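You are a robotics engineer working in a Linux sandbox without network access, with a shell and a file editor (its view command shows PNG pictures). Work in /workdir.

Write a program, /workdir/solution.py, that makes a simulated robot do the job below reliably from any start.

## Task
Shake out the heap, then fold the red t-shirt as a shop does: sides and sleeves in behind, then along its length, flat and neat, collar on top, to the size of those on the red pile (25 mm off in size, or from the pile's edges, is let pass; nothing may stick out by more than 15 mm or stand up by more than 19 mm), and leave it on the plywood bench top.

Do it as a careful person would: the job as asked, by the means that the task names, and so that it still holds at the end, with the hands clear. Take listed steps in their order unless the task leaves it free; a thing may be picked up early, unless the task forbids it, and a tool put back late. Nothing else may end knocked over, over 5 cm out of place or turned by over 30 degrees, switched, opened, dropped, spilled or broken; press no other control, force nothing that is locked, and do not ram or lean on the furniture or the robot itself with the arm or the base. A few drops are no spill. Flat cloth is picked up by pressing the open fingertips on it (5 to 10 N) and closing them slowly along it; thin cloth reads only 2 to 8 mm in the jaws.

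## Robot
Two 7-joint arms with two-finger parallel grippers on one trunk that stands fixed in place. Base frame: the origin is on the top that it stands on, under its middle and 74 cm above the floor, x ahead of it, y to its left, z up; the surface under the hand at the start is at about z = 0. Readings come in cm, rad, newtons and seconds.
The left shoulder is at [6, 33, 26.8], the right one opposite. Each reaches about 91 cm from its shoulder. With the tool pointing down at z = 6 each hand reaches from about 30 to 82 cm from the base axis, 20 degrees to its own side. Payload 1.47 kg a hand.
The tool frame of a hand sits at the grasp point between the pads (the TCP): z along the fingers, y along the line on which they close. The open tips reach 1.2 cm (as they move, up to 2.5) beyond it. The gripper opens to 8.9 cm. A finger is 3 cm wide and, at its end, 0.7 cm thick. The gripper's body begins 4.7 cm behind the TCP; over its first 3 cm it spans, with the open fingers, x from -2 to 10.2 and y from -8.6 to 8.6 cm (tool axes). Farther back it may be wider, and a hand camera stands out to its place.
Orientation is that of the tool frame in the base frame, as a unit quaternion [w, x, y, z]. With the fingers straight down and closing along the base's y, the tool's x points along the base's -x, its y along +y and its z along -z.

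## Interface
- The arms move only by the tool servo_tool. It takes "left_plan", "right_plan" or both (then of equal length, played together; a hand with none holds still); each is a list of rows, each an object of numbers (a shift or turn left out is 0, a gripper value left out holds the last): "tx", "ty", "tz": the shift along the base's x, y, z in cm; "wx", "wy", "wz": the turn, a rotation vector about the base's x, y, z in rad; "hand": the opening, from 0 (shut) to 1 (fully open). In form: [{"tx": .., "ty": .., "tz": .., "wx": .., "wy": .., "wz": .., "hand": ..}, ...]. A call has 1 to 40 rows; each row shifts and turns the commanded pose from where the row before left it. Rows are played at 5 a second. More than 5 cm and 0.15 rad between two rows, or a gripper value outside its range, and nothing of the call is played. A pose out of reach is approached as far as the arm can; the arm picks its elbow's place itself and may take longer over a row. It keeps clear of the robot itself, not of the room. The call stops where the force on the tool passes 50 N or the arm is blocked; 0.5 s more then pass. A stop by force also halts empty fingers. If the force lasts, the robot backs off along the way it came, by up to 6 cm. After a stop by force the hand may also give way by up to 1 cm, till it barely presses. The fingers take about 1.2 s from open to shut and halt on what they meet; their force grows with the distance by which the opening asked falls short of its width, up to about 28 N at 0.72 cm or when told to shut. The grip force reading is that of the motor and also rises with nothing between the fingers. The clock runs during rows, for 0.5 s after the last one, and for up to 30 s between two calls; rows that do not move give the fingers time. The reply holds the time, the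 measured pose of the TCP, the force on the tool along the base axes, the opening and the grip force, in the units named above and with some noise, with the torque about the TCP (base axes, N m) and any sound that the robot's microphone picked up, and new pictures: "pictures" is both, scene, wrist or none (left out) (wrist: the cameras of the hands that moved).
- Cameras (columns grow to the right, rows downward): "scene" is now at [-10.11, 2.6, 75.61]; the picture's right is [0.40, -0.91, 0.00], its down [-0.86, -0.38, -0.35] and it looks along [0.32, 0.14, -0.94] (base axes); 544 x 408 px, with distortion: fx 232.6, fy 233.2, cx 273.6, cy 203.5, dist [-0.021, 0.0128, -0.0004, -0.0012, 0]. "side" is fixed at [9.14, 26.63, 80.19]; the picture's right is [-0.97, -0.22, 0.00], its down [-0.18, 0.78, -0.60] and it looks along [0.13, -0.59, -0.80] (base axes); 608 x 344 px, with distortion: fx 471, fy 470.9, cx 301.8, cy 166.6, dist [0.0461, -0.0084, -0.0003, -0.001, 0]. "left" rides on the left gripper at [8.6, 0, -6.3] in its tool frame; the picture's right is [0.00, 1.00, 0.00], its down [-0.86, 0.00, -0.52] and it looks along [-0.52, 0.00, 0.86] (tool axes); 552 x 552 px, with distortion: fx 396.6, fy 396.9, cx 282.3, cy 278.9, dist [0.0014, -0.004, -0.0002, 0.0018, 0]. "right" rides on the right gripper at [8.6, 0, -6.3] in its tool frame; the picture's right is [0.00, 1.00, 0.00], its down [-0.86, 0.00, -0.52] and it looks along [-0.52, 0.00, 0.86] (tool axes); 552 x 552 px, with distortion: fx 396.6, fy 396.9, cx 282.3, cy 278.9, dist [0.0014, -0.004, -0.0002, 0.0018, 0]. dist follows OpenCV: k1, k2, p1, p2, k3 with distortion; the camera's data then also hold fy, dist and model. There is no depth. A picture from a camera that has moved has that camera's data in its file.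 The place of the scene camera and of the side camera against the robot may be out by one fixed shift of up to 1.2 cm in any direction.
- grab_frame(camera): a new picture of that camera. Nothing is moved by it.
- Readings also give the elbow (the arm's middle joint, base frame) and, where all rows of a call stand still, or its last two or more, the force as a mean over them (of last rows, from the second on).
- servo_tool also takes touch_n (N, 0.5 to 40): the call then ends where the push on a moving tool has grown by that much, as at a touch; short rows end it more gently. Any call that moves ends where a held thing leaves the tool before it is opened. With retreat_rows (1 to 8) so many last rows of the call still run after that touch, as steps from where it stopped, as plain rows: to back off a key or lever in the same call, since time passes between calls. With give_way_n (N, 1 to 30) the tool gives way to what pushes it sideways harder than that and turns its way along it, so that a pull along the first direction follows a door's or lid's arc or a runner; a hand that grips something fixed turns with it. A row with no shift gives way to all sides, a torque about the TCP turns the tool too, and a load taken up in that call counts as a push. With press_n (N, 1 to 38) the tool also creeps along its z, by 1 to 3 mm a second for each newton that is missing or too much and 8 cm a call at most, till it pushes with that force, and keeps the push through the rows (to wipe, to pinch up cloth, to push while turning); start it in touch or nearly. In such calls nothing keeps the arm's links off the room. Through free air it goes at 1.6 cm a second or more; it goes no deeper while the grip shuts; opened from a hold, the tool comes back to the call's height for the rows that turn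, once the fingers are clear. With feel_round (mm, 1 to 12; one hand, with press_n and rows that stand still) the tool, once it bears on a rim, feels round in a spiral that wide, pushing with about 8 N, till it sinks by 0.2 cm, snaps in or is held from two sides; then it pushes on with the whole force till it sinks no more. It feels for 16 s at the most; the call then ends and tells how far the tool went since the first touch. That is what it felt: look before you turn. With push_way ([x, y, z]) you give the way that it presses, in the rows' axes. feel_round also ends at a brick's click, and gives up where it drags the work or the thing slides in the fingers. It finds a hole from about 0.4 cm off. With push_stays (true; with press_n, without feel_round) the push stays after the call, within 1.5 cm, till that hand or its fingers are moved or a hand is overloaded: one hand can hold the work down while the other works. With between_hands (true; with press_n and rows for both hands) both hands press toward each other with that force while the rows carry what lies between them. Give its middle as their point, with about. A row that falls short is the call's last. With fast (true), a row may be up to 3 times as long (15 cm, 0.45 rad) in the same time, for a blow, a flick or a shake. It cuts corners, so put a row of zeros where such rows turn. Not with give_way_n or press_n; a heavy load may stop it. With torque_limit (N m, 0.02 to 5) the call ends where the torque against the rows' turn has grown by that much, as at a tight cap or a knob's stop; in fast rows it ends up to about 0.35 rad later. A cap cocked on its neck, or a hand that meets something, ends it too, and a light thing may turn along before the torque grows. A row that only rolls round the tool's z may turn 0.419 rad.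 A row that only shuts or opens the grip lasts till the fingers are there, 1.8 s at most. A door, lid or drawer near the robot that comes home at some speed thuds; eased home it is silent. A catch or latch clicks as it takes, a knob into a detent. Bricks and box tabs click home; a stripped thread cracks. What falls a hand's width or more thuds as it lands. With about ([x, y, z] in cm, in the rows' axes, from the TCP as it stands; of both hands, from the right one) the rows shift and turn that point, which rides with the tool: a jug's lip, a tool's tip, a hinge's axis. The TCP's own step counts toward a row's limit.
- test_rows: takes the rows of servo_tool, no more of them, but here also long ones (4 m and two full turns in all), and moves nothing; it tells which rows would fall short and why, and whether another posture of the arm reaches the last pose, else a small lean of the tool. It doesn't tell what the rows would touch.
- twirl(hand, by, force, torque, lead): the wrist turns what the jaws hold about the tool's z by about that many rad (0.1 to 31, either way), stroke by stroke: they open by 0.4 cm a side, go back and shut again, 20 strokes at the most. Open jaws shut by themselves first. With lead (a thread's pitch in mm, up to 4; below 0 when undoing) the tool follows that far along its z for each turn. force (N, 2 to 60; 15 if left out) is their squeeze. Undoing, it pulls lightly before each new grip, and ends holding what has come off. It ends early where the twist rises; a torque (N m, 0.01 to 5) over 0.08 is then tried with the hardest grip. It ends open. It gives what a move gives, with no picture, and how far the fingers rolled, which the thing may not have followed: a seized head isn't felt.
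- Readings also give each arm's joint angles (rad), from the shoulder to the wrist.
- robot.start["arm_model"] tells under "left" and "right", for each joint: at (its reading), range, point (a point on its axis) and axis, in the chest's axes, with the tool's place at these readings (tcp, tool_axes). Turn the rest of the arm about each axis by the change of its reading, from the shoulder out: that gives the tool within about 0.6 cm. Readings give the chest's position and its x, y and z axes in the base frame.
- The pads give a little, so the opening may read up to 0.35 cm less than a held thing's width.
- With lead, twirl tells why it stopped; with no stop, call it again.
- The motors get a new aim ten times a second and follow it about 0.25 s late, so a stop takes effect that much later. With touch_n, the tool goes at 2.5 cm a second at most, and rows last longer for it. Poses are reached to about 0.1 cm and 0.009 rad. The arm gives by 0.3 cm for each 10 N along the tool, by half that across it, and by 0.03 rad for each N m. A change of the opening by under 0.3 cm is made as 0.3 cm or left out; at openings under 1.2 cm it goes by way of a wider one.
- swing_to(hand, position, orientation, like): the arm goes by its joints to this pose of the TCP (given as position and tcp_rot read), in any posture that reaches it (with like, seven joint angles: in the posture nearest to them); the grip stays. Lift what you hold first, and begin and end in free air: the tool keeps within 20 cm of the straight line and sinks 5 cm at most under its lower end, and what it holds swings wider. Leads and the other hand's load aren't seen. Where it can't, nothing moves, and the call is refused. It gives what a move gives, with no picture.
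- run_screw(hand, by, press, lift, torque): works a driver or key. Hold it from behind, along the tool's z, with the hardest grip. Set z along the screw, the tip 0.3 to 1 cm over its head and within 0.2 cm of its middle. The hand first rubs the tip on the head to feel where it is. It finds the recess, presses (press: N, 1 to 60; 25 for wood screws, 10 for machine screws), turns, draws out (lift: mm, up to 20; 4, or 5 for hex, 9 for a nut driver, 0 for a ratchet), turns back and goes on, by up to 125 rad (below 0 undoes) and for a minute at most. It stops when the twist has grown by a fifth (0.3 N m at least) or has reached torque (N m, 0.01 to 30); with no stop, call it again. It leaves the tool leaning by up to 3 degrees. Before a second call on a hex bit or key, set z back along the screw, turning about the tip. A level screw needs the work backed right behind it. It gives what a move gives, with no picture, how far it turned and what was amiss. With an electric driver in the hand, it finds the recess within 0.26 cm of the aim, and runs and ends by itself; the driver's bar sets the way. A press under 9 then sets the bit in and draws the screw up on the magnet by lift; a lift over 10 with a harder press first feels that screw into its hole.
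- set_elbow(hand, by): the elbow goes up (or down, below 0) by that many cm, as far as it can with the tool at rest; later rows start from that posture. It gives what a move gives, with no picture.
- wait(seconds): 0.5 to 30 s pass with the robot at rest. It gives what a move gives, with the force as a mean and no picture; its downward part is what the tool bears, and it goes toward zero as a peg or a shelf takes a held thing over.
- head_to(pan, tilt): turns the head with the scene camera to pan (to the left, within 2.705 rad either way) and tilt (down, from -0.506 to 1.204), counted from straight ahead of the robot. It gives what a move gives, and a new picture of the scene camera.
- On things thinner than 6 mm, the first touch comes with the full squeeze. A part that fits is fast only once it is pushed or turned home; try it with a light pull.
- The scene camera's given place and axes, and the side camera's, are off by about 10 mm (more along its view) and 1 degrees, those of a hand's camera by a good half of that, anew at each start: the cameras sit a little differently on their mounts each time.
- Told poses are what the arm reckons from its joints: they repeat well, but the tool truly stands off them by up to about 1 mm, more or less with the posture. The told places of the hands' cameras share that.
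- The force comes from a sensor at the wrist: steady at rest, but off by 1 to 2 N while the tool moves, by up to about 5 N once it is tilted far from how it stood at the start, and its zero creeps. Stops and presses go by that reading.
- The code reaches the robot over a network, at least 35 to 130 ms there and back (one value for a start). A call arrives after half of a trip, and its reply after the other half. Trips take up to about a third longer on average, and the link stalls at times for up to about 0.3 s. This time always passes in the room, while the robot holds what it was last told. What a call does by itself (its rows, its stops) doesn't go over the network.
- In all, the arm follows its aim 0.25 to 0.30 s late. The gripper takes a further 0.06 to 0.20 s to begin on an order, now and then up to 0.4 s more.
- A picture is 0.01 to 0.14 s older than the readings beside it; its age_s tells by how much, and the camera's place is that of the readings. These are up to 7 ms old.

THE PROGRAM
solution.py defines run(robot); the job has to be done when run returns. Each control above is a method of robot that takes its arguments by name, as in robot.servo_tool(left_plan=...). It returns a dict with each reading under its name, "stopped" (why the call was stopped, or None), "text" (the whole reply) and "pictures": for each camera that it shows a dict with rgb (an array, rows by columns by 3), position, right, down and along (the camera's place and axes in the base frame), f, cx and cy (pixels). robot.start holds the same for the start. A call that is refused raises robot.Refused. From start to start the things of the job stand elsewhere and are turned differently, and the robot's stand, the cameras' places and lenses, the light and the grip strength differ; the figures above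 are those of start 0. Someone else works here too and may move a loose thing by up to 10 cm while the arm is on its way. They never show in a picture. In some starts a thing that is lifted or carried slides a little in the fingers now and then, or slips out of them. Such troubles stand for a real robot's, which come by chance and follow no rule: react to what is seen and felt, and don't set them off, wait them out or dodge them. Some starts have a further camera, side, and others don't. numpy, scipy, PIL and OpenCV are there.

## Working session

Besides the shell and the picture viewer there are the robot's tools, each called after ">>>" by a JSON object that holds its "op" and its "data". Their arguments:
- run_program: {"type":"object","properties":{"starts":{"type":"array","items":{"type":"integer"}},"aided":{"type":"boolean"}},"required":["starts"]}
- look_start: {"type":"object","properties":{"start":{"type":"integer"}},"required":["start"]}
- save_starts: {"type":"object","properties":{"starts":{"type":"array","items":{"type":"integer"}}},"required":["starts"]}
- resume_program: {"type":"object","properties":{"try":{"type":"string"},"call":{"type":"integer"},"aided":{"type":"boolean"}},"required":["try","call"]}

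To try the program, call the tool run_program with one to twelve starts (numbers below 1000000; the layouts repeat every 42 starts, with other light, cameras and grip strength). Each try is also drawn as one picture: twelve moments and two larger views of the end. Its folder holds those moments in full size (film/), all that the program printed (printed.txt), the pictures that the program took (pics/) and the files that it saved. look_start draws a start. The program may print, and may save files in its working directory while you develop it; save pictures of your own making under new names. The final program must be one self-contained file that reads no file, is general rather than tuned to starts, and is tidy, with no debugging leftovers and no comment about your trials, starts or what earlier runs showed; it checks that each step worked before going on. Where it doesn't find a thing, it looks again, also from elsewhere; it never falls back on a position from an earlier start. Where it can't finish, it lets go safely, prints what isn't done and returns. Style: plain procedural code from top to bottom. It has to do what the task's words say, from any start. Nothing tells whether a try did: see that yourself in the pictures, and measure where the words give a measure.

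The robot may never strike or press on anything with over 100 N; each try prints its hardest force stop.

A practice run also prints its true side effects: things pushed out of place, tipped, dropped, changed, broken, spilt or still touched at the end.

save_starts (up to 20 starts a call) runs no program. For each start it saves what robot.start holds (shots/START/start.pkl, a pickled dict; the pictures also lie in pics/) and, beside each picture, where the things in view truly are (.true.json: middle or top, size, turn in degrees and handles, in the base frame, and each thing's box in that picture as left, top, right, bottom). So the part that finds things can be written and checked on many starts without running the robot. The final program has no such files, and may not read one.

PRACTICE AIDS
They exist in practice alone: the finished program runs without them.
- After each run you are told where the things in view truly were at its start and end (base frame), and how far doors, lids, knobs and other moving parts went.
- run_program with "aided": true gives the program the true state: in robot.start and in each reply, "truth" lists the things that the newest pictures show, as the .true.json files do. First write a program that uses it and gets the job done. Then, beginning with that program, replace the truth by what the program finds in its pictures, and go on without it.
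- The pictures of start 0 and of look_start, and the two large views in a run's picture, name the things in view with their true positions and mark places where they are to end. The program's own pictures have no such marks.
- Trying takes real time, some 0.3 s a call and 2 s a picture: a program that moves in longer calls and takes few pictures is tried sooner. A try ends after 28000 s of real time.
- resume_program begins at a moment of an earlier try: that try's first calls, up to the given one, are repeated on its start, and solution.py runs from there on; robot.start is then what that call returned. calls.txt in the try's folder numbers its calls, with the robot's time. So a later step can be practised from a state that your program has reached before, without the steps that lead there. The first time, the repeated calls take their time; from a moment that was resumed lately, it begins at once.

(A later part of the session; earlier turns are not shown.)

```bash
cd /workdir; ls; ls dev dev/p; cat dev/p/0_head.py dev/p/1_arms.py
```

```text
dev
pics
runs
shots
solution.py
start0
dev:
base.py
col.py
devhead.py
e1.py
e2.py
e3.py
fitnull.py
gaps.py
kin.py
lib0.py
lib1.py
looks.py
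mk.sh
mock.py
mock0.py
mont.py
p
patch_survey.py
replay.py
scenes0.png
scenes16.png
scenes32.png
summ.py
t.png
t1.py
x_survey.py

dev/p:
0_head.py
1_arms.py
2_eyes.py
3_survey.py
"""Shake out the red t-shirt and fold it to the size of the shirts on the red pile.

Lengths are in cm, places in the base frame.
"""
import cv2
import numpy as np
from scipy.spatial.transform import Rotation

HANDS = ("left", "right")
SIDE = {"left": 1, "right": -1}
OTHER = {"left": "right", "right": "left"}
UP = np.array([0.0, 0.0, 1.0])
FULL_OPENING = 8.88

NOW = {}    # the robot's latest readings
ROOM = {}   # what is known of the bench and the things on it


class Mishap(Exception):
    """A step did not work; the text says how."""


def unit(v):
    return v / (np.linalg.norm(v, axis=-1, keepdims=True) + 1e-9)


def dot(a, b):
    return (a * b).sum(-1)


def over(v):
    return np.maximum(v, 0.0)


def angle(a, b):
    return np.degrees(np.arccos(np.clip(dot(unit(np.asarray(a, float)), unit(np.asarray(b, float))), -1, 1)))


def at_height(p, z):
    return np.array([p[0], p[1], z], float)


# ---------------------------------------------------------------- choosing poses

def tool_axes(yaw, tilt, roll):
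    """The fingers lean by tilt toward the heading yaw; at roll 0 the camera is on that side."""
    angles = np.stack(np.broadcast_arrays(yaw, 180.0 - tilt, roll + 180.0), -1).reshape(-1, 3)
    return Rotation.from_euler("ZYZ", angles, degrees=True).as_matrix()


AXES = np.concatenate([tool_axes(np.arange(0, 360, 5), 0, 0),
                       tool_axes(*np.meshgrid(np.arange(0, 360, 10), np.arange(10, 111, 10), np.arange(0, 360, 15)))])
CAMERA_SIDE, JAW_LINE, FINGERS = AXES[:, :, 0], AXES[:, :, 1], AXES[:, :, 2]
HAND_BALLS = np.array([[0, 0, -24.6], [0, 0, -18], [0, 0, -12], [-6, 0, -11], [10, 0, -8], [0, 4, -6], [0, -4, -6], [0, 0, -0.5]])
BALL_RADII = np.array([7.0, 7.5, 9.5, 7.5, 6.5, 6.0, 5.5, 5.0, 5.0, 3.0, 3.5, 3.0, 3.0, 1.5])


def shoulder_of(hand):
    return np.array([6.0, 33.0 * SIDE[hand], 26.8])


def arm_balls(hand, elbow, wrist, p, R):
    """The middles of balls that cover an arm, from the shoulder to the fingers."""
    upper = [shoulder_of(hand) + t * (elbow - shoulder_of(hand)) for t in (0.3, 0.65, 1)]
    lower = [elbow + t * (wrist - elbow) for t in (0.35, 0.7, 1)]
    return np.concatenate([np.stack(upper + lower, -2), p[..., None, :] + HAND_BALLS @ np.swapaxes(R, -1, -2)], -2)


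def into_walls(balls):
    radii = BALL_RADII[:, None]
    return (over(ROOM["low"] + radii - balls) + over(balls + radii - ROOM["high"])).max((-1, -2))


def into_things(balls):
    return sum(over(BALL_RADII - np.linalg.norm(over(low - balls) + over(balls - high), axis=-1))[..., 3:].max(-1)
               for low, high in ROOM["boxes"].values())


def into_each_other(balls, others):
    gaps = np.linalg.norm(balls[..., None, :] - others[..., None, :, :], axis=-1) - BALL_RADII[:, None] - BALL_RADII
    return over(2.0 - gaps.min((-1, -2)))


def posture(hand, p, R):
    """For tool poses, with the elbow up: the arm's balls, the span from shoulder to wrist and the joint angles."""
    upper_arm, forearm = 29.77, 35.12
    along = R[..., 2]
    reach = p - 24.65 * along - shoulder_of(hand)
    fore, offset = unit(p - shoulder_of(hand)) - 0.5 * UP, 0.0
    for _ in range(8):
        offset = unit(offset + 2.0 * unit(fore - dot(fore, along)[..., None] * along))
        wrist = reach - 7.6 * offset
        span = np.linalg.norm(wrist, axis=-1)
        out = unit(wrist * [1, 1, 0])
        s = np.clip(span, 8.0, upper_arm + forearm - 0.04)
        rise = np.arcsin(wrist[..., 2] / span) + np.arccos((upper_arm ** 2 + s * s - forearm ** 2) / (2 * upper_arm * s))
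        pitch = rise - np.arccos((s * s - upper_arm ** 2 - forearm ** 2) / (2 * upper_arm * forearm)) - 0.2225
        fore = np.cos(pitch)[..., None] * out + np.sin(pitch)[..., None] * UP
    elbow = upper_arm * (np.cos(rise)[..., None] * out + np.sin(rise)[..., None] * UP)
    hinge, across = np.cross(along, offset), np.cross(out, UP)
    sense = -SIDE[hand]
    joints = np.stack([sense * np.arctan2(out[..., 1], out[..., 0]), 1.3935 - rise, 0 * rise, rise - pitch + 0.1775,
                       sense * np.arctan2(dot(np.cross(across, hinge), fore), dot(across, hinge)),
                       np.arccos(np.clip(dot(fore, along), -1, 1)),
                       sense * np.arctan2(dot(np.cross(offset, R[..., 0]), along), dot(offset, R[..., 0]))], -1)
    return arm_balls(hand, shoulder_of(hand) + elbow, shoulder_of(hand) + wrist, p, R), span, joints


def strain(hand, p, R, other=None):
    """How far tool poses go beyond the arm's easy range, or into the room, the things on the bench or the other arm."""
    balls, span, joints = posture(hand, p, R)
    cost = into_walls(balls) + into_things(balls) + over(span - 63.5) + over(21.0 - span)
    if other is not None:
        cost += into_each_other(balls, posture(OTHER[hand], *other)[0])
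    cost += 0.3 * over(-3.0 - balls[..., 2, 0]) + 0.2 * over(22.0 - np.linalg.norm((balls[..., 5, :] - shoulder_of(hand))[..., :2], axis=-1))
    return cost + 10 * (over(abs(joints[..., [0, 4, 6]]) - [2.2, 2.0, 2.6]).sum(-1) + over(abs(joints[..., 5] - 1.35) - 1.0))


def choose_pose(hand, point, dislike, offset=(0, 0, 0), other=None):
    """The pose that brings the tool's point offset to point. dislike rates each of AXES, in degrees."""
    best = np.argsort(dislike)[:900]
    R = AXES[best]
    p = np.asarray(point, float) - R @ np.asarray(offset, float)
    roll = posture(hand, p, R)[2][:, 6]
    cost = dislike[best] + 25 * strain(hand, p, R, other) + 4 * abs(roll - NOW[hand + "_joint angles"][6]) + 3 * abs(roll)
    return p[cost.argmin()], R[cost.argmin()]


def off_line(directions, line):
    return 90 - abs(90 - angle(directions, line))


def easy_pose(hand, point, other=None):
    """A pose with the fingers as far down as is easy and the camera on the side away from the shoulder."""
    out = unit((np.asarray(point) - shoulder_of(hand)) * [1, 1, 0])
    return choose_pose(hand, point, 0.5 * angle(FINGERS, -UP) + off_line(JAW_LINE, np.cross(out, UP)), other=other)


def rest_pose(hand):
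    return easy_pose(hand, (43.0, 31.0 * SIDE[hand], 34.0))


# ---------------------------------------------------------------- moving

DETOURS = np.array([[0, 0, 0], [6, 0, 0], [13, 0, 0], [-7, 0, 0], [0, 0, 10], [4, 10, 0], [4, -10, 0]], float)


def pose(hand):
    w, x, y, z = NOW[hand + "_tcp_rot"]
    return np.array(NOW[hand + "_position"], float), Rotation.from_quat([x, y, z, w]).as_matrix()


def shifted(hand, by):
    p, R = pose(hand)
    return p + by, R


def holds(hand):
    return 0.1 < NOW[hand + "_grip_width"] < 2.5 and NOW[hand + "_grasp_force"] > 8


def turn_about(axis, angles):
    K = np.cross(np.eye(3), axis)
    return np.eye(3) + np.sin(angles)[..., None, None] * K + (1 - np.cos(angles))[..., None, None] * (K @ K)


def chain(hand, joints):
    """For rows of joint angles: the tool's pose, and a point on each joint's axis and that axis."""
    model = ROOM["arms"][hand]
    R, t = np.eye(3), np.zeros((len(joints), 3)) + NOW["chest position"]
    points, axes = [], []
    for point, axis, change in zip(np.array(model["point"]), unit(np.array(model["axis"])), (joints - model["at"]).T):
        points.append(t + R @ point)
        R = R @ turn_about(axis, change)
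        axes.append(R @ axis)
        t = points[-1] - R @ point
    return t + R @ np.array(model["tcp"]), R @ np.transpose(model["tool_axes"]), np.stack(points, 1), np.stack(axes, 1)


def rehearse(hand, joints, p, R):
    """Follow paths as the arm's servo does. Gives, along each, the joint angles, the balls and the shortfall."""
    joints = np.tile(joints, (len(p), 1))
    low, high = np.transpose(ROOM["arms"][hand]["range"])
    trace = []
    for k in range(p.shape[1]):
        for _ in range(2):
            tcp, axes_now, points, axes = chain(hand, joints)
            error = np.c_[p[:, k] - tcp, 15 * np.cross(axes_now, R[:, k], axis=1).sum(-1)]
            J = np.concatenate([np.cross(axes, tcp[:, None] - points), 30 * axes], -1)
            step = J @ np.linalg.solve(J.swapaxes(1, 2) @ J + np.eye(6), error[..., None])
            joints = np.clip(joints + np.clip(step[..., 0], -0.4, 0.4), low + 0.1, high - 0.03)
        trace.append((joints, arm_balls(hand, points[:, 3], points[:, 5], p[:, k], R[:, k]), np.linalg.norm(error, axis=1)))
    return [np.stack(item, 1) for item in zip(*trace)]


def route(start, goal, detour, long_way, n):
    """n + 1 poses from start to goal, bent aside by detour, the tool rolling the short or the long way round."""
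    t = np.linspace(0, 1, n + 1)
    p = start[0] + np.outer(t, goal[0] - start[0]) + np.outer(4 * t * (1 - t), detour)
    fingers = start[1][:, 2], goal[1][:, 2]
    leaning = turn_about(unit(np.cross(*fingers)), t * np.radians(angle(*fingers))) @ start[1]
    rest = leaning[-1].T @ goal[1]
    roll = np.arctan2(rest[1, 0], rest[0, 0])
    return p, leaning @ turn_about(UP, t * (roll - long_way * np.copysign(2 * np.pi, roll)))


def row_count(way, step):
    p, R = way
    turn = np.sqrt(((R[1:] - R[:-1]) ** 2).sum((1, 2)) / 2).max() * (len(p) - 1)
    return int(np.ceil(max(np.linalg.norm(np.diff(p, axis=0), axis=1).max() * (len(p) - 1) / step, turn / 0.33, 0.01) - 1e-6))


def plan_leg(at, joints, leg):
    """The rows of one leg for both hands. at and joints, the state before it, are brought up to date."""
    goal = {hand: leg.get(hand, at[hand]) for hand in HANDS}
    ways, traces, costs = {}, {}, {}
    for hand in HANDS:
        free = hand in leg and "step" not in leg
        rolls = (0, 1) if dot(at[hand][1][:, 0], goal[hand][1][:, 0]) < 0.5 else (0,)
        ways[hand] = [(detour, long_way) for detour in DETOURS[:None if free else 1] for long_way in rolls]
    n = 1 + max(row_count(route(at[hand], goal[hand], *ways[hand][-1], 12), 7.0) for hand in HANDS)
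    for hand in HANDS:
        p, R = map(np.array, zip(*[route(at[hand], goal[hand], *way, n) for way in ways[hand]]))
        traces[hand] = _, balls, short = rehearse(hand, joints[hand], p[:, 1:], R[:, 1:])
        trouble = 3 * into_walls(balls) + into_things(balls) + over(short - 1.0) + 0.3 * over(-6.0 - balls[..., 2, 0])
        costs[hand] = trouble.sum(1) + [0.06 * np.linalg.norm(detour) + long_way for detour, long_way in ways[hand]]
    clash = into_each_other(traces["left"][1][:, None], traces["right"][1][None]).sum(-1)
    total = costs["left"][:, None] + costs["right"] + clash
    best = dict(zip(HANDS, np.unravel_index(total.argmin(), total.shape)))
    n = max([leg.get("rows", 1)] + [row_count(route(at[hand], goal[hand], *ways[hand][best[hand]], 12), leg.get("step", 9.0)) for hand in HANDS])
    rows = {}
    for hand in HANDS:
        depth = into_walls(traces[hand][1][best[hand]])
        log_plan(hand, depth, traces[hand][2][best[hand]], into_things(traces[hand][1][best[hand]]), clash[best['left'], best['right']], ways[hand][best[hand]])  # DEV
        if depth.max() > max(2.0, depth[0] + 0.3):
            raise Mishap(f"the {hand} arm has no room")
        p, R = route(at[hand], goal[hand], *ways[hand][best[hand]], n)
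        steps = np.c_[np.diff(p, axis=0), Rotation.from_matrix(R[1:] @ R[:-1].swapaxes(1, 2)).as_rotvec()]
        rows[hand] = [dict(zip(("tx", "ty", "tz", "wx", "wy", "wz"), step)) for step in steps.tolist()]
        if hand in leg.get("open", {}):
            rows[hand][0]["hand"] = float(leg["open"][hand] / FULL_OPENING)
        at[hand], joints[hand] = goal[hand], traces[hand][0][best[hand], -1]
    return rows


def move(robot, *legs, pictures="none", **options):
    """Play legs one after the other and return the new pictures.

    A leg holds a pose under each moving hand's name. It may hold "open" (the opening, by hand), "rows" (their least
    number) and "step" (cm a row; such a leg is kept straight).
    """
    at = {hand: pose(hand) for hand in HANDS}
    joints = {hand: np.array(NOW[hand + "_joint angles"]) for hand in HANDS}
    plans = {hand: [] for hand in HANDS if any(hand in leg or hand in leg.get("open", {}) for leg in legs)}
    for leg in legs:
        rows = plan_leg(at, joints, leg)
        for hand in plans:
            plans[hand] += rows[hand]
    count = max(map(len, plans.values()))
    for first in range(0, count, 40):
        part = {hand + "_plan": rows[first:first + 40] for hand, rows in plans.items()}
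        fast = any(np.linalg.norm([row["tx"], row["ty"], row["tz"]]) > 4.99
                   or np.linalg.norm([row["wx"], row["wy"], row["wz"]]) > 0.149 for rows in part.values() for row in rows)
        NOW.update(robot.servo_tool(**part, **options, fast=fast, pictures=pictures if first + 40 >= count else "none"))
        if NOW["stopped"] and not ("touch_n" in options and "as much as was asked" in NOW["stopped"]):
            raise Mishap("a move " + NOW["stopped"].split(";")[0])
    return {name: dict(picture, name=name, readings=dict(NOW, pictures=None)) for name, picture in NOW["pictures"].items()}


def unwind(robot, hands=HANDS):
    """Swing arms to their places of rest, into the posture with the elbow up and the wrist unwound."""
    for hand in sorted(hands, key=lambda hand: SIDE[hand] * pose(hand)[0][1]):
        p, R = rest_pose(hand)
        x, y, z, w = Rotation.from_matrix(R).as_quat().tolist()
        NOW.update(robot.swing_to(hand=hand, position=p.tolist(), orientation=[w, x, y, z], like=posture(hand, p, R)[2].tolist()))
```

```bash
cd /workdir; cat dev/p/2_eyes.py dev/p/3_survey.py
```

```text
# ---------------------------------------------------------------- seeing

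LENS = np.array([8.6, 0.0, -6.3])             # a hand camera's place in its tool frame
GAZE = AXES @ np.array([-0.33, 0.0, 0.94])    # the middle of what it sees ahead of the fingers


def view_pose(hand, eye, target, other=None):
    return choose_pose(hand, eye, 2 * angle(GAZE, np.subtract(target, eye)), LENS, other)


def camera_axes(picture):
    return np.array([picture["right"], picture["down"], picture["along"]], float)


def camera_matrix(picture):
    return np.array([[picture["f"], 0, picture["cx"]], [0, picture.get("fy", picture["f"]), picture["cy"]], [0, 0, 1.0]])


def project(picture, points):
    seen = (np.asarray(points, float) - picture["position"]) @ camera_axes(picture).T
    x, y = (np.clip(seen[..., k] / np.maximum(seen[..., 2], 1e-3), -2, 2) for k in (0, 1))
    k1, k2, p1, p2, k3 = picture.get("dist", np.zeros(5))
    r2 = x * x + y * y
    gain = 1 + r2 * (k1 + r2 * (k2 + r2 * k3))
    bent = np.stack([x * gain + 2 * p1 * x * y + p2 * (r2 + 2 * x * x), y * gain + p1 * (r2 + 2 * y * y) + 2 * p2 * x * y], -1)
    K = camera_matrix(picture)
    return bent * [K[0, 0], K[1, 1]] + K[:2, 2]


def rays(picture, pixels):
    flat = cv2.undistortPoints(np.asarray(pixels, float).reshape(-1, 1, 2), camera_matrix(picture),
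                               np.asarray(picture.get("dist", np.zeros(5)), float)).reshape(-1, 2)
    return unit(np.c_[flat, np.ones(len(flat))] @ camera_axes(picture))


def behind_robot(picture):
    """The pixels of a picture that the robot covers."""
    if "covered" in picture:
        return picture["covered"]
    covered = np.zeros(picture["rgb"].shape[:2], np.uint8)
    readings = picture["readings"]
    balls = [((4.0 - 0.15 * z, 0.0, z), 4.5) for z in range(0, 60, 4)]
    for hand in HANDS:
        p, R, points, _ = chain(hand, np.array([readings[hand + "_joint angles"]]))
        arm = list(zip(arm_balls(hand, points[:, 3], points[:, 5], p, R)[0], np.minimum(BALL_RADII, 7.0) + 0.5))
        balls += [(at_height(shoulder_of(hand), z), 7.0) for z in range(2, 28, 5)] + (arm[:5] if hand == picture["name"] else arm)
    for middle, radius in balls:
        seen = camera_axes(picture) @ (np.asarray(middle) - picture["position"])
        if seen[2] > max(radius, 0.55 * np.linalg.norm(seen)):
            size = picture["f"] * radius / seen[2] * np.sqrt(np.linalg.norm(seen) / seen[2])
            cv2.circle(covered, project(picture, middle).astype(int).tolist(), int(size), 1, -1)
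    if picture["name"] in HANDS:
        half = readings[picture["name"] + "_grip_width"] / 22
        side = np.array([[half + 0.10, 0.10], [half + 0.20, 0.45], [half + 0.38, 0.75]])
        outline = np.r_[side, side[::-1] * [-1, 1]] * picture["f"] + [picture["cx"], picture["cy"]]
        cv2.fillPoly(covered, [outline.astype(np.int32)], 1)
    picture["covered"] = covered > 0
    return picture["covered"]


def log_colours(picture):
    if "colours" not in picture:
        picture["colours"] = np.log(cv2.GaussianBlur(picture["rgb"].astype(np.float32), (0, 0), 0.8) + 4)
    return picture["colours"]


def cleaned(mask, size=3):
    return cv2.morphologyEx(mask.astype(np.uint8), cv2.MORPH_OPEN, cv2.getStructuringElement(cv2.MORPH_ELLIPSE, (size, size)))


def red(picture):
    return cv2.morphologyEx(cleaned(log_colours(picture) @ [1, -1.55, 0.55] > 0.4), cv2.MORPH_CLOSE, np.ones((3, 3), np.uint8))


def warmth(picture):
    return log_colours(picture) @ [1, 0, -1]


def grey(picture):
    return cleaned(warmth(picture) < ROOM["wood"][picture["name"]] - 0.27, 5)


def brightness(picture):
    return log_colours(picture) @ [0.6, 0.3, 0.1]


def grid(xs, ys, z):
    return np.stack(np.broadcast_arrays(np.asarray(xs, float)[:, None], np.asarray(ys, float), z), -1)


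def sample(picture, values, points):
    """A picture's values at a grid of points in the room; NaN where a point is not in view."""
    uv = project(picture, points).astype(np.float32)
    values = np.where(behind_robot(picture), np.nan, values).astype(np.float32)
    return cv2.remap(values, uv[..., 0], uv[..., 1], cv2.INTER_LINEAR, borderValue=np.nan)


def merged(pictures, quality, points):
    """The mean of a quality, such as red, over the pictures that show each point."""
    layers = np.array([sample(picture, quality(picture), points) for picture in pictures])
    count = np.isfinite(layers).sum(0)
    return np.where(count > 0, np.nansum(layers, 0) / np.maximum(count, 1), np.nan)


def blobs(mask, least):
    """The connected parts of a mask that have at least so many cells, the largest first."""
    count, labels, stats, _ = cv2.connectedComponentsWithStats(mask.astype(np.uint8), connectivity=4)
    return [labels == k for k in 1 + np.argsort(-stats[1:, 4]) if stats[k, 4] >= least]


def rectangle(points):
    """The smallest rectangle round level points: its middle, long axis, length, width and corners."""
    box = cv2.boxPoints(cv2.minAreaRect(np.asarray(points)[:, :2].astype(np.float32))).astype(float)
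    long, short = sorted((box[1] - box[0], box[2] - box[1]), key=np.linalg.norm, reverse=True)
    return {"middle": at_height(box.mean(0), 0), "axis": at_height(unit(long), 0), "length": np.linalg.norm(long),
            "width": np.linalg.norm(short), "corners": box}


def set_box(name, points, top, margin=0.0):
    """Note something that the arms have to keep clear of."""
    ROOM["boxes"][name] = at_height(points.min(0) - margin, -10.0), at_height(points.max(0) + margin, top)


# ---------------------------------------------------------------- the bench and the things on it

def look_round(robot, height):
    """Pictures of the whole bench from the hands' cameras."""
    pictures = []
    for eye, target in (((50, 24), (34, 8)), ((48, 32), (24, 55)), ((50, 33), (52, 72)), ((52, 26), (68, 16))):
        leg = {hand: view_pose(hand, (eye[0], eye[1] * SIDE[hand], height), (target[0], target[1] * SIDE[hand], 0)) for hand in HANDS}
        pictures += move(robot, dict(leg, open=dict.fromkeys(HANDS, 0.0), rows=6), pictures="wrist").values()
    return pictures


def open_ahead(pictures, far):
    """Whether two pictures agree on a floor beyond the bench's far edge; if not, a wall is taken to stand there."""
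    floor = grid(np.arange(far + 25, far + 90), np.arange(-40, 40), -74.0)
    layers = [sample(picture, brightness(picture), floor) for picture in pictures]
    layers = [cv2.GaussianBlur(layer, (7, 7), 1.5) - cv2.blur(layer, (11, 11)) for layer in layers]
    both = np.isfinite(layers[0] + layers[1])
    log('  floor', both.sum(), np.corrcoef(layers[0][both], layers[1][both])[0, 1].round(2), layers[0][both].std().round(4))  # DEV
    return both.sum() > 500 and np.corrcoef(layers[0][both], layers[1][both])[0, 1] > 0.5


def find_things(pictures):
    """Note the bench's edges, and return roughly where the heap, the pile and the basket (or None) are."""
    ROOM["wood"] = {picture["name"]: np.percentile(warmth(picture)[:320][red(picture)[:320] == 0], 65) for picture in pictures[:2]}
    points = grid(np.arange(-10, 90, 0.5), np.arange(-110, 110, 0.5), 0.0)
    x, y = points[..., 0], points[..., 1]
    greys, reds = merged(pictures, grey, points), merged(pictures, red, points)
    top = blobs(cleaned(greys < 0.3, 7), 4000)
    if not top:
        raise Mishap("the bench was not seen")
    far = np.percentile(np.where(top[0], x, 0).max(0)[abs(y[0]) < 40], 60)
    ends = np.percentile(y[top[0] & (x > far - 9) & (x < far - 2)], [0.5, 99.5])
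    ROOM.update(far=far, ends=ends, open_ahead=open_ahead(pictures[-2:], far))
    ROOM["low"][1], ROOM["high"][1] = ends
    ROOM["high"][0] = far + 40 if ROOM["open_ahead"] else far - 0.5
    on_bench = (x < far - 1.5) & (y > ends[0] + 1) & (y < ends[1] - 1)
    cloths = [points[blob] for blob in blobs(cleaned((reds > 0.5) & on_bench, 7), 800)[:2]]
    if len(cloths) < 2:
        raise Mishap("the heap and the pile were not both seen")
    heap, pile = sorted(cloths, key=len)
    baskets = blobs(cleaned((greys > 0.9) & on_bench & (x > 13), 21), 800)
    DEV['maps'] = greys, reds  # DEV
    return heap, pile, points[baskets[0]] if baskets else None


def top_of(pictures, quality, near, heights):
    """The rectangle of a thing's top, at the one of the heights where the pictures agree best on its outline."""
    xs, ys = near[0] + np.arange(-30, 30, 0.3), near[1] + np.arange(-26, 26, 0.3)
    masks = []
    for picture in pictures:
        bench = grid([-10, ROOM["far"] - 1], ROOM["ends"] + [1, -1], 0.0)
        rows, columns = np.indices(picture["rgb"].shape[:2])[:, ::4, ::4]
        ray = rays(picture, np.stack([columns, rows], -1))
        foot = picture["position"] - ray * picture["position"][2] / np.minimum(ray[:, 2:], -0.01)
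        inside = ((foot >= bench[0, 0]) & (foot <= bench[1, 1]))[:, :2].all(1).reshape(rows.shape)
        inside = cv2.resize(inside.astype(np.uint8), picture["rgb"].shape[1::-1], interpolation=cv2.INTER_NEAREST)
        masks.append(np.where(inside | (quality is red), quality(picture), np.nan))
    layers = [np.array([sample(picture, mask, grid(xs, ys, z)) for picture, mask in zip(pictures, masks)]) for z in heights]
    best = int(np.argmin([np.nanmean(abs(layer[0] - layer[-1])) for layer in layers]))
    parts = blobs(cleaned((layers[best] > 0.5).any(0) & ~(layers[best] < 0.5).any(0), 11), 3000)
    if not parts:
        raise Mishap("a thing on the bench was not seen from close by")
    points = grid(xs, ys, heights[best])
    part = min(parts, key=lambda part: np.linalg.norm(points[part].mean(0)[:2] - near[:2]))
    return dict(rectangle(points[part]), top=heights[best])


def look_closely(robot, near, quality, heights):
    """Measure a flat-topped thing from two places above it."""
    hand = "left" if near[1] > 0 else "right"
    outward = unit((near - shoulder_of(hand)) * [1, 1, 0])
    eye = at_height(near + outward * max(8.0, 46.0 - np.linalg.norm((near - shoulder_of(hand))[:2])), 54.0)
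    p, R = view_pose(hand, eye, at_height(near, 5.0))
    aside = 6.0 * np.cross(UP, outward)
    pictures = [move(robot, {hand: (p + way, R), "open": {hand: 0.0}, "rows": 4}, pictures="wrist")[hand] for way in (aside, -aside)]
    move(robot, {hand: rest_pose(hand)})
    return top_of(pictures, quality, near, heights)


def survey(robot):
    for height in (56.0, 62.0, 50.0):
        try:
            heap, pile, basket = find_things(look_round(robot, height))
            break
        except Mishap as mishap:
            print(f"Looking again: {mishap}.")
    else:
        raise Mishap("the things on the bench were not found")
    log('  bench', ROOM['far'], ROOM['ends'], ROOM['open_ahead'], 'heap', heap.mean(0), len(heap), 'pile', pile.mean(0), len(pile), 'basket', None if basket is None else basket.mean(0))  # DEV
    pile_side = int(pile[:, 1].mean() > heap[:, 1].mean())
    beyond = ROOM["ends"][1 - pile_side] + np.array([4.0, 60.0]) * (1 - 2 * pile_side)
    set_box("beyond", np.c_[[-20.0, 90.0], beyond], 6.0)
    set_box("further", np.c_[[-20.0, 90.0], beyond + 10 * (1 - 2 * pile_side)], 45.0)
    ROOM["high" if pile_side == 0 else "low"][1] = beyond[1]
    set_box("heap", heap, 15.0, 1.0)
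    ROOM["heap"] = heap.mean(0)
    ROOM["pile"] = look_closely(robot, pile.mean(0), red, np.arange(1.0, 10.0, 0.4))
    set_box("pile", ROOM["pile"]["corners"], ROOM["pile"]["top"], 1.0)
    ROOM["basket"] = None if basket is None else look_closely(robot, basket.mean(0), grey, np.arange(4.0, 14.0, 0.4))
    log('  pile', {k: np.round(v, 1) for k, v in ROOM['pile'].items() if k != 'corners'}, '\n  basket', {k: np.round(v, 2) for k, v in ROOM['basket'].items() if k != 'corners'}, '\n ', [(t['centre'], t['yaw']) for t in (truth('folded'), truth('washing')) if t])  # DEV


# ---------------------------------------------------------------- making room

def basket_way(basket, foot, goal):
    """Where the basket's foot goes on a way round the front of the bench, just above what lies beneath."""
    half = np.ptp(basket["corners"], axis=0) / 2
    front = max(ROOM["far"] - half[0] - 3.0, foot[0], goal[0])
    corners = np.array([foot[:2], [front, foot[1]], [front, goal[1]], goal[:2]])
    along = np.r_[0, np.cumsum(np.linalg.norm(np.diff(corners, axis=0), axis=1))]
    steps = np.linspace(0, along[-1], int(along[-1] / 5.0) + 2)
    way = np.c_[np.interp(steps, along, corners[:, 0]), np.interp(steps, along, corners[:, 1]), np.full(len(steps), 1.5)]
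    for name in ("pile", "heap"):
        low, high = ROOM["boxes"][name]
        above = ((way[:, :2] + half > low[:2]) & (way[:, :2] - half < high[:2])).all(1)
        for step in steps[above]:
            way[:, 2] = np.maximum(way[:, 2], high[2] + 1.7 - over(abs(steps - step) - 5.0))
    return way


def carry_basket(robot, basket, level, goal):
    """Take the basket, which stands at height level, by its rim and set the middle of its foot on goal."""
    foot = at_height(basket["middle"], level)
    way = np.r_[[foot], basket_way(basket, foot, goal), [goal + 1.2 * UP]]
    across = np.cross(UP, basket["axis"])
    choices = []
    for hand, side, turn in np.ndindex(2, 2, 2):
        hand, rim, jaws = HANDS[hand], (1 - 2 * side) * across, (1 - 2 * turn) * across
        R = np.array([np.cross(UP, jaws), jaws, -UP]).T
        places = way + rim * (basket["width"] / 2 - 0.6) + (basket["top"] - level - 1.8) * UP
        axes = np.broadcast_to(R, (len(way), 3, 3))
        cost = strain(hand, places, axes).max() + 0.2 * abs(posture(hand, places, axes)[2][:, 6]).max()
        choices.append((cost, hand, places, R))
    cost, hand, places, R = min(choices, key=lambda choice: choice[0])
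    log('  basket choices', [round(c[0], 1) for c in choices], 'heights', way[:, 2])  # DEV
    aside = easy_pose(OTHER[hand], (40.0, -38.0 * SIDE[hand], 62.0))
    move(robot, {hand: (places[0] + 14 * UP, R), OTHER[hand]: aside, "open": {hand: 5.0}}, {hand: (places[0], R), "step": 4.0})
    move(robot, {"open": {hand: 0.0}})
    if not holds(hand):
        raise Mishap("the basket's rim was missed")
    move(robot, *[{hand: (p, R), "step": 7.5} for p in places[1:-1]], {hand: (places[-1], R), "step": 3.0})
    move(robot, {hand: shifted(hand, -2.4 * UP), "step": 0.5}, touch_n=4.0)
    move(robot, {"open": {hand: 5.0}, "rows": 3}, {hand: shifted(hand, 14 * UP), "step": 6.0})
    return hand
```

```bash
cd /workdir; cat dev/devhead.py dev/x_survey.py dev/mk.sh dev/mock.py dev/patch_survey.py dev/replay.py
```

```text
import time as _time, sys as _sys, pickle as _pickle
np.set_printoptions(suppress=True, precision=1, linewidth=200)
DEV = {'n': 0, 'last': {}, 'truth': {}}
def log(*a):
    with open('log.txt', 'a') as f:
        print(*a, file=f)
def truth(name='red t-shirt'):
    for k, v in DEV['truth'].items():
        if k.startswith(name): return v
def _note(r, tag):
    t = _time.time()
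    log(f"#{DEV['n']} [{t-DEV.setdefault('t0',t):5.0f}] {r.get('clock')} {tag} {r.get('stopped') or ''} {'SOUND '+str([l for l in r['text'].splitlines() if 'sound' in l or 'heard' in l]) if ('sound' in r['text'] or 'heard' in r['text']) else ''}")
    with open('calls.pkl', 'ab') as f:
        _pickle.dump(dict({k: v for k, v in r.items() if k != 'pictures'}, n=DEV['n'], tag=tag, pictures={c: {k: v for k, v in p.items() if k != 'rgb'} for c, p in (r.get('pictures') or {}).items()},
                          ROOM=dict(ROOM) if r.get('pictures') else None), f)
    DEV['n'] += 1
    for h in HANDS:
        if h + '_position' not in r: continue
        v = np.r_[r[h + '_joint angles'], r[h + '_grip_width']]
        if h not in DEV['last'] or np.abs(v - DEV['last'][h]).max() > 0.01:
            log(f"    {h[0]} {r[h+'_position']} F {r.get(h+'_mean force', r[h+'_wrist_force'])} w {r[h+'_grip_width']}/{r[h+'_grasp_force']} q {[round(v,1) for v in r[h+'_joint angles']]} el {[round(v) for v in r[h+'_elbow']]}")
        DEV['last'][h] = v
    if r.get('pictures'):
        for th in r.get('truth', []):
            DEV['truth'][th['name']] = th
            if th['name'] == 'red t-shirt': log('    T', th['own_corners'], 'neck', th['neck'], 'open', th['lies_open'], 'top', th['top_z'], {k: v for k, v in th.items() if k not in ('name', 'own_corners', 'neck', 'lies_open', 'top_z', 'box', 'corners', 'centre')} or '')
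            if th['name'].startswith('washing') and th['centre'] != DEV.get('basket'):
                DEV['basket'] = th['centre']; log('    B', th['centre'], th['yaw'], 'tilt', th['tilt'])
class Logged:
    def __init__(s, robot):
        s._r = robot; s.start = robot.start; s.Refused = robot.Refused
        _note(robot.start, 'start')
    def __getattr__(s, name):
        f = getattr(s._r, name)
        def call(**k):
            fr = _sys._getframe(1); names = []
            while fr and fr.f_code.co_name != 'run' and len(names) < 4:
                names.append(fr.f_code.co_name); fr = fr.f_back
            n = len(k.get('left_plan') or k.get('right_plan') or [])
            try: r = f(**k)
            except s.Refused as e:
                log('REFUSED', name, names, e); raise
            _note(r, f"{name if name != 'servo_tool' else str(n)+'rows'} {'<'.join(x for x in names if x != 'move')}")
            return r
        return call
def log_plan(hand, depth, short, things, clash, way):
    if depth.max() > 0.5 or short.max() > 2.5 or things.max() > 1 or clash > 2 or way[0].any() or way[1]:
        log(f"  plan {hand} walls {depth.max():.1f} short {short.max():.1f} things {things.max():.1f} clash {clash:.1f} detour {way[0]} long {way[1]}")

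def run(robot):
    robot = Logged(robot)
    NOW.update(robot.start)
    ROOM.update(arms=robot.start["arm_model"], low=np.array([-20., -60, -0.5]), high=np.array([66., 51, 200]), boxes={'pole': (np.array([-12., -4, 0]), np.array([6., 4, 80]))})
    unwind(robot)
    survey(robot)
    basket, pile = ROOM['basket'], ROOM['pile']
    carry_basket(robot, basket, 0.0, at_height(pile['middle'], pile['top']))
    move(robot, {h: rest_pose(h) for h in HANDS})
    parked = look_closely(robot, pile['middle'], grey, np.array([basket['top'] + pile['top']]))
    log('  parked', {k: np.round(v, 2) for k, v in parked.items() if k != 'corners'})
    carry_basket(robot, parked, pile['top'], basket['middle'])
    move(robot, {h: rest_pose(h) for h in HANDS}, pictures='both')
#!/bin/bash
# dev/mk.sh tail.py  -> solution.py with the dev logging
cd /workdir; cat dev/p/0_head.py dev/devhead.py dev/p/[1-8]_*.py "$@" > solution.py
"""joint-level mock: python3 dev/mock.py START [patch.py]  (catches exceptions, reports near hits)"""
import pickle, os, copy, sys, json, glob
src=open(os.environ.get('SOL','/workdir/solution.py')).read(); os.makedirs('/tmp/mock',exist_ok=True); os.chdir('/tmp/mock')
if os.path.exists('log.txt'): os.remove('log.txt')
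exec(src)
PULL=float(os.environ.get('PULL',0.0))
def _rodr(axis, a):
    x, y, z = axis
    K = np.array([[0, -z, y], [z, 0, -x], [-y, x, 0]])
    return np.eye(3) + np.sin(a) * K + (1 - np.cos(a)) * K @ K
def _fk(m, q):
    R, t = np.eye(3), np.array([0, 0, 26.8]); pts, axes = [], []
    for k in range(7):
        p, a = np.array(m['point'][k]), np.array(m['axis'][k]); a = a / np.linalg.norm(a)
        pts.append(R @ p + t); axes.append(R @ a)
        Q = _rodr(a, q[k] - m['at'][k]); t = t + R @ (p - Q @ p); R = R @ Q
    return R @ np.array(m['tcp']) + t, R @ np.array(m['tool_axes']).T, np.array(pts), np.array(axes)
def _ik(m,q,p,R,n=4,pull=0):
    lim=np.array(m['range'])
    for it in range(n):
        pp,RR,pts,axes=_fk(m,q)
        e=np.r_[p-pp,30*Rotation.from_matrix(R@RR.T).as_rotvec()]
        J=np.r_[np.cross(axes,pp-pts).T,30*axes.T]
        dq=J.T@np.linalg.solve(J@J.T+1*np.eye(6),e)
        if pull and it==0:
            nv=np.linalg.svd(J)[2][-1]; dq=dq-pull*nv*(nv@((q-lim.mean(1))/(lim[:,1]-lim[:,0])**2*37))
        q=np.clip(q+dq*min(1,0.3/(np.abs(dq).max()+1e-9)),lim[:,0]+.02,lim[:,1]-.02)
    pp,RR,pts,axes=_fk(m,q)
    return q,np.linalg.norm(np.r_[p-pp,30*Rotation.from_matrix(R@RR.T).as_rotvec()]),pts
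class M:
    class Refused(Exception): pass
    def __init__(s,i):
        s.start=pickle.load(open(f'/workdir/shots/{i}/start.pkl','rb'))
        th={}
        for f in glob.glob(f'/workdir/shots/{i}/pics/*.true.json'):
            for t in json.load(open(f))['things']: th[t['name']]=t
        b=th['plywood bench top']['top']; s.bench=b
        if not any(k.startswith('folded') for k in th):
            th['folded']={'name':'folded','centre':[20,b[1]-40,3.7] if b[0]>25 else [36,b[1]+34,3.7],'yaw':90,'size':[28.6,37.2,2]}
        s.start['truth']=list(th.values()); s.th=th
        s.r=copy.deepcopy(s.start); s.m=s.start['arm_model']; s.B=b[0]<25
    def out(s): return s.r
    def put(s,h,p,R,q=None):
        x,y,z,w=Rotation.from_matrix(R).as_quat()
        s.r[h+'_position']=np.round(p,2).tolist(); s.r[h+'_tcp_rot']=[w,x,y,z]
        q,e,pts=_ik(s.m[h],np.array(s.r[h+'_joint angles'] if q is None else q),np.array(p),R,4,PULL)
        s.r[h+'_joint angles']=q.tolist(); s.r[h+'_elbow']=pts[3].tolist()
        return e,pts
    def get(s,h):
        w,x,y,z=s.r[h+'_tcp_rot']; return np.array(s.r[h+'_position']),Rotation.from_quat([x,y,z,w]).as_matrix()
    def swing_to(s,hand,position,orientation,like=None):
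        w,x,y,z=orientation; s.put(hand,position,Rotation.from_quat([x,y,z,w]).as_matrix(),like); s.r['clock']+=3.5; return s.out()
    def head_to(s,**k): s.r['clock']+=1.3; return s.out()
    def wait(s,**k): return s.out()
    def grab_frame(s,camera): return s.out()
    def servo_tool(s,left_plan=None,right_plan=None,fast=False,**k):
        plans={h:pl for h,pl in (('left',left_plan),('right',right_plan)) if pl}
        n=len(left_plan or right_plan); assert 1<=n<=40
        assert not (fast and 'press_n' in k)
        bad={}
        def warn(key,v,i):
            if v>0 and v>bad.get(key,(0,0))[0]: bad[key]=(round(float(v),1),i)
        for i in range(n):
            balls={}
            for h in HANDS:
                p,R=s.get(h)
                if h in plans:
                    row=plans[h][i]
                    d=np.array([row.get(a,0) for a in('tx','ty','tz')]);w=np.array([row.get(a,0) for a in('wx','wy','wz')])
                    assert np.linalg.norm(d)<=(15 if fast else 5) and np.linalg.norm(w)<=(.45 if fast else .15),(d,w)
                    s.put(h,p+d/2,Rotation.from_rotvec(w/2).as_matrix()@R)
                    p,R=p+d,Rotation.from_rotvec(w).as_matrix()@R
                    e,pts=s.put(h,p,R); warn(h+' short',e-1,i)
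                    if 'hand' in row:
                        assert 0<=row['hand']<=1
                        s.r[h+'_grip_width']=max(row['hand']*8.88,0.4); s.r[h+'_grasp_force']=25 if row['hand']<0.04 else 0
                else: pts=_fk(s.m[h],np.array(s.r[h+'_joint angles']))[2]
                sh,el,wr=np.array([6,33*SIDE[h],26.8]),pts[3],pts[5]
                B=np.r_[[sh+t*(el-sh) for t in (.3,.65,1)],[el+t*(wr-el) for t in (.35,.7,1)],[p-24.65*R[:,2]],p+HAND_BALLS@R.T]
                balls[h]=B; rad=BALL_RADII[-len(B):]
                if s.B: warn(h+' backwall',-10.5-el[0],i); warn(h+' sidewall',(B[:,1]+rad+1).max()-(s.bench[1]+69),i)
                else: warn(h+' farwall',(B[:,0]+rad).max()-(s.bench[0]+39),i); warn(h+' sidewall',(s.bench[1]-69)-(B[:,1]-rad-1).min(),i)
                warn(h+' table',(rad-B[:,2]).max(),i); warn(h+' j7',abs(s.r[h+'_joint angles'][6])-2.9,i)
            warn('arms',-(np.linalg.norm(balls['left'][:,None]-balls['right'],axis=-1)-rad[:,None]-rad).min(),i)
        s.r['clock']=round(s.r['clock']+0.2*n+0.6,1)
        if bad: log('  !!',bad,'of',n)
        return s.out()
if __name__=='__main__':
    ROBOT=M(int(sys.argv[1]))
    if len(sys.argv)>2: exec(open(sys.argv[2]).read())
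    run(ROBOT)
def _rect(t,top):
    c=np.array(t['centre'][:2]); a=np.radians(t['yaw']); u=np.array([np.cos(a),np.sin(a)]); v=np.array([-u[1],u[0]])
    P=np.array([c+i*t['size'][0]/2*u+j*t['size'][1]/2*v for i in(-1,1) for j in(-1,1)])
    return dict(rectangle(P),top=top)
_b=_rect(truth_of:=next(t for k,t in ROBOT.th.items() if k.startswith('washing')),8.5) if any(k.startswith('washing') for k in ROBOT.th) else _rect({'centre':[40,22,0],'yaw':5,'size':[30,23]},8.5)
_p=_rect(next(t for k,t in ROBOT.th.items() if k.startswith('folded')),4.7)
def find_things(pictures):
    b=ROBOT.bench; ROOM.update(far=b[0]+39,ends=np.array([b[1]-69,b[1]+69]),open_ahead=ROBOT.B)
    ROOM["low"][1], ROOM["high"][1] = ROOM['ends']; ROOM["high"][0] = ROOM['far'] + (40 if ROBOT.B else -0.5)
    c=np.array(ROBOT.th['red t-shirt']['centre'])
    return np.array([c+[-12,-12,0],c+[12,12,0]]),np.c_[_p['corners'],[0]*4],np.c_[_b['corners'],[0]*4]
def top_of(pictures,quality,near,heights):
    if quality is red: return _p
    if len(heights)>1: return _b
    d=_p['middle']-_b['middle']; return dict(_b,middle=_p['middle'],corners=_b['corners']+d[:2],top=13.2)
"""load pictures of a run as the program sees them: calls = open_run('009_start1'); calls[n]['pictures'][cam]"""
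import json,re,ast,cv2,numpy as np,pickle,os,glob,sys
os.makedirs('/tmp/mock',exist_ok=True); _src=open('/workdir/solution.py').read(); os.chdir('/tmp/mock')
exec(_src)
log=print
def open_run(d,load=True):
    d=d if d.startswith('/') else '/workdir/runs/'+d
    calls=[]
    with open(d+'/calls.pkl','rb') as f:
        while True:
            try: calls.append(pickle.load(f))
            except Exception: break
    files={c:sorted(glob.glob(d+f'/pics/*_{c}.png')) for c in ('left','right','scene','side')}
    cur={}
    for r in calls:
        cur=dict(cur,**{k:v for k,v in r.items() if k not in('pictures','ROOM')})
        r['T']=next((t for t in r.get('truth',[]) if t['name']=='red t-shirt'),None)
        for c,p in r['pictures'].items():
            f=files[c].pop(0) if files[c] else None
            p.update(name=c,readings=cur,file=f,n=r['n'])
            if load and f: p['rgb']=cv2.imread(f)[...,::-1].copy()
    NOW.update(calls[0]); ROOM.clear(); ROOM.update([r['ROOM'] for r in calls if r['ROOM'] is not None][-1])
    return calls
def at_call(calls,n):
    for r in calls[:n+1]: NOW.update({k:v for k,v in r.items() if k not in('pictures','ROOM')})
def sheet(ims,cols,out='/workdir/dev/t.png',scale=1):
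    ims=[cv2.resize(i,None,fx=scale,fy=scale,interpolation=cv2.INTER_AREA if scale<1 else cv2.INTER_CUBIC) for i in ims]
    h=max(i.shape[0] for i in ims); w=max(i.shape[1] for i in ims); rows=(len(ims)+cols-1)//cols
    o=np.zeros((rows*h,cols*w,3),np.uint8)
    for k,im in enumerate(ims):
        if im.ndim==2: im=np.dstack([im]*3)
        y=k//cols*h;x=k%cols*w;o[y:y+im.shape[0],x:x+im.shape[1]]=im
    cv2.imwrite(out,o[...,::-1])
def label(im,t,y=14):
    im=np.ascontiguousarray(im); cv2.putText(im,str(t),(3,y),0,0.5,(255,255,0),1); return im
```

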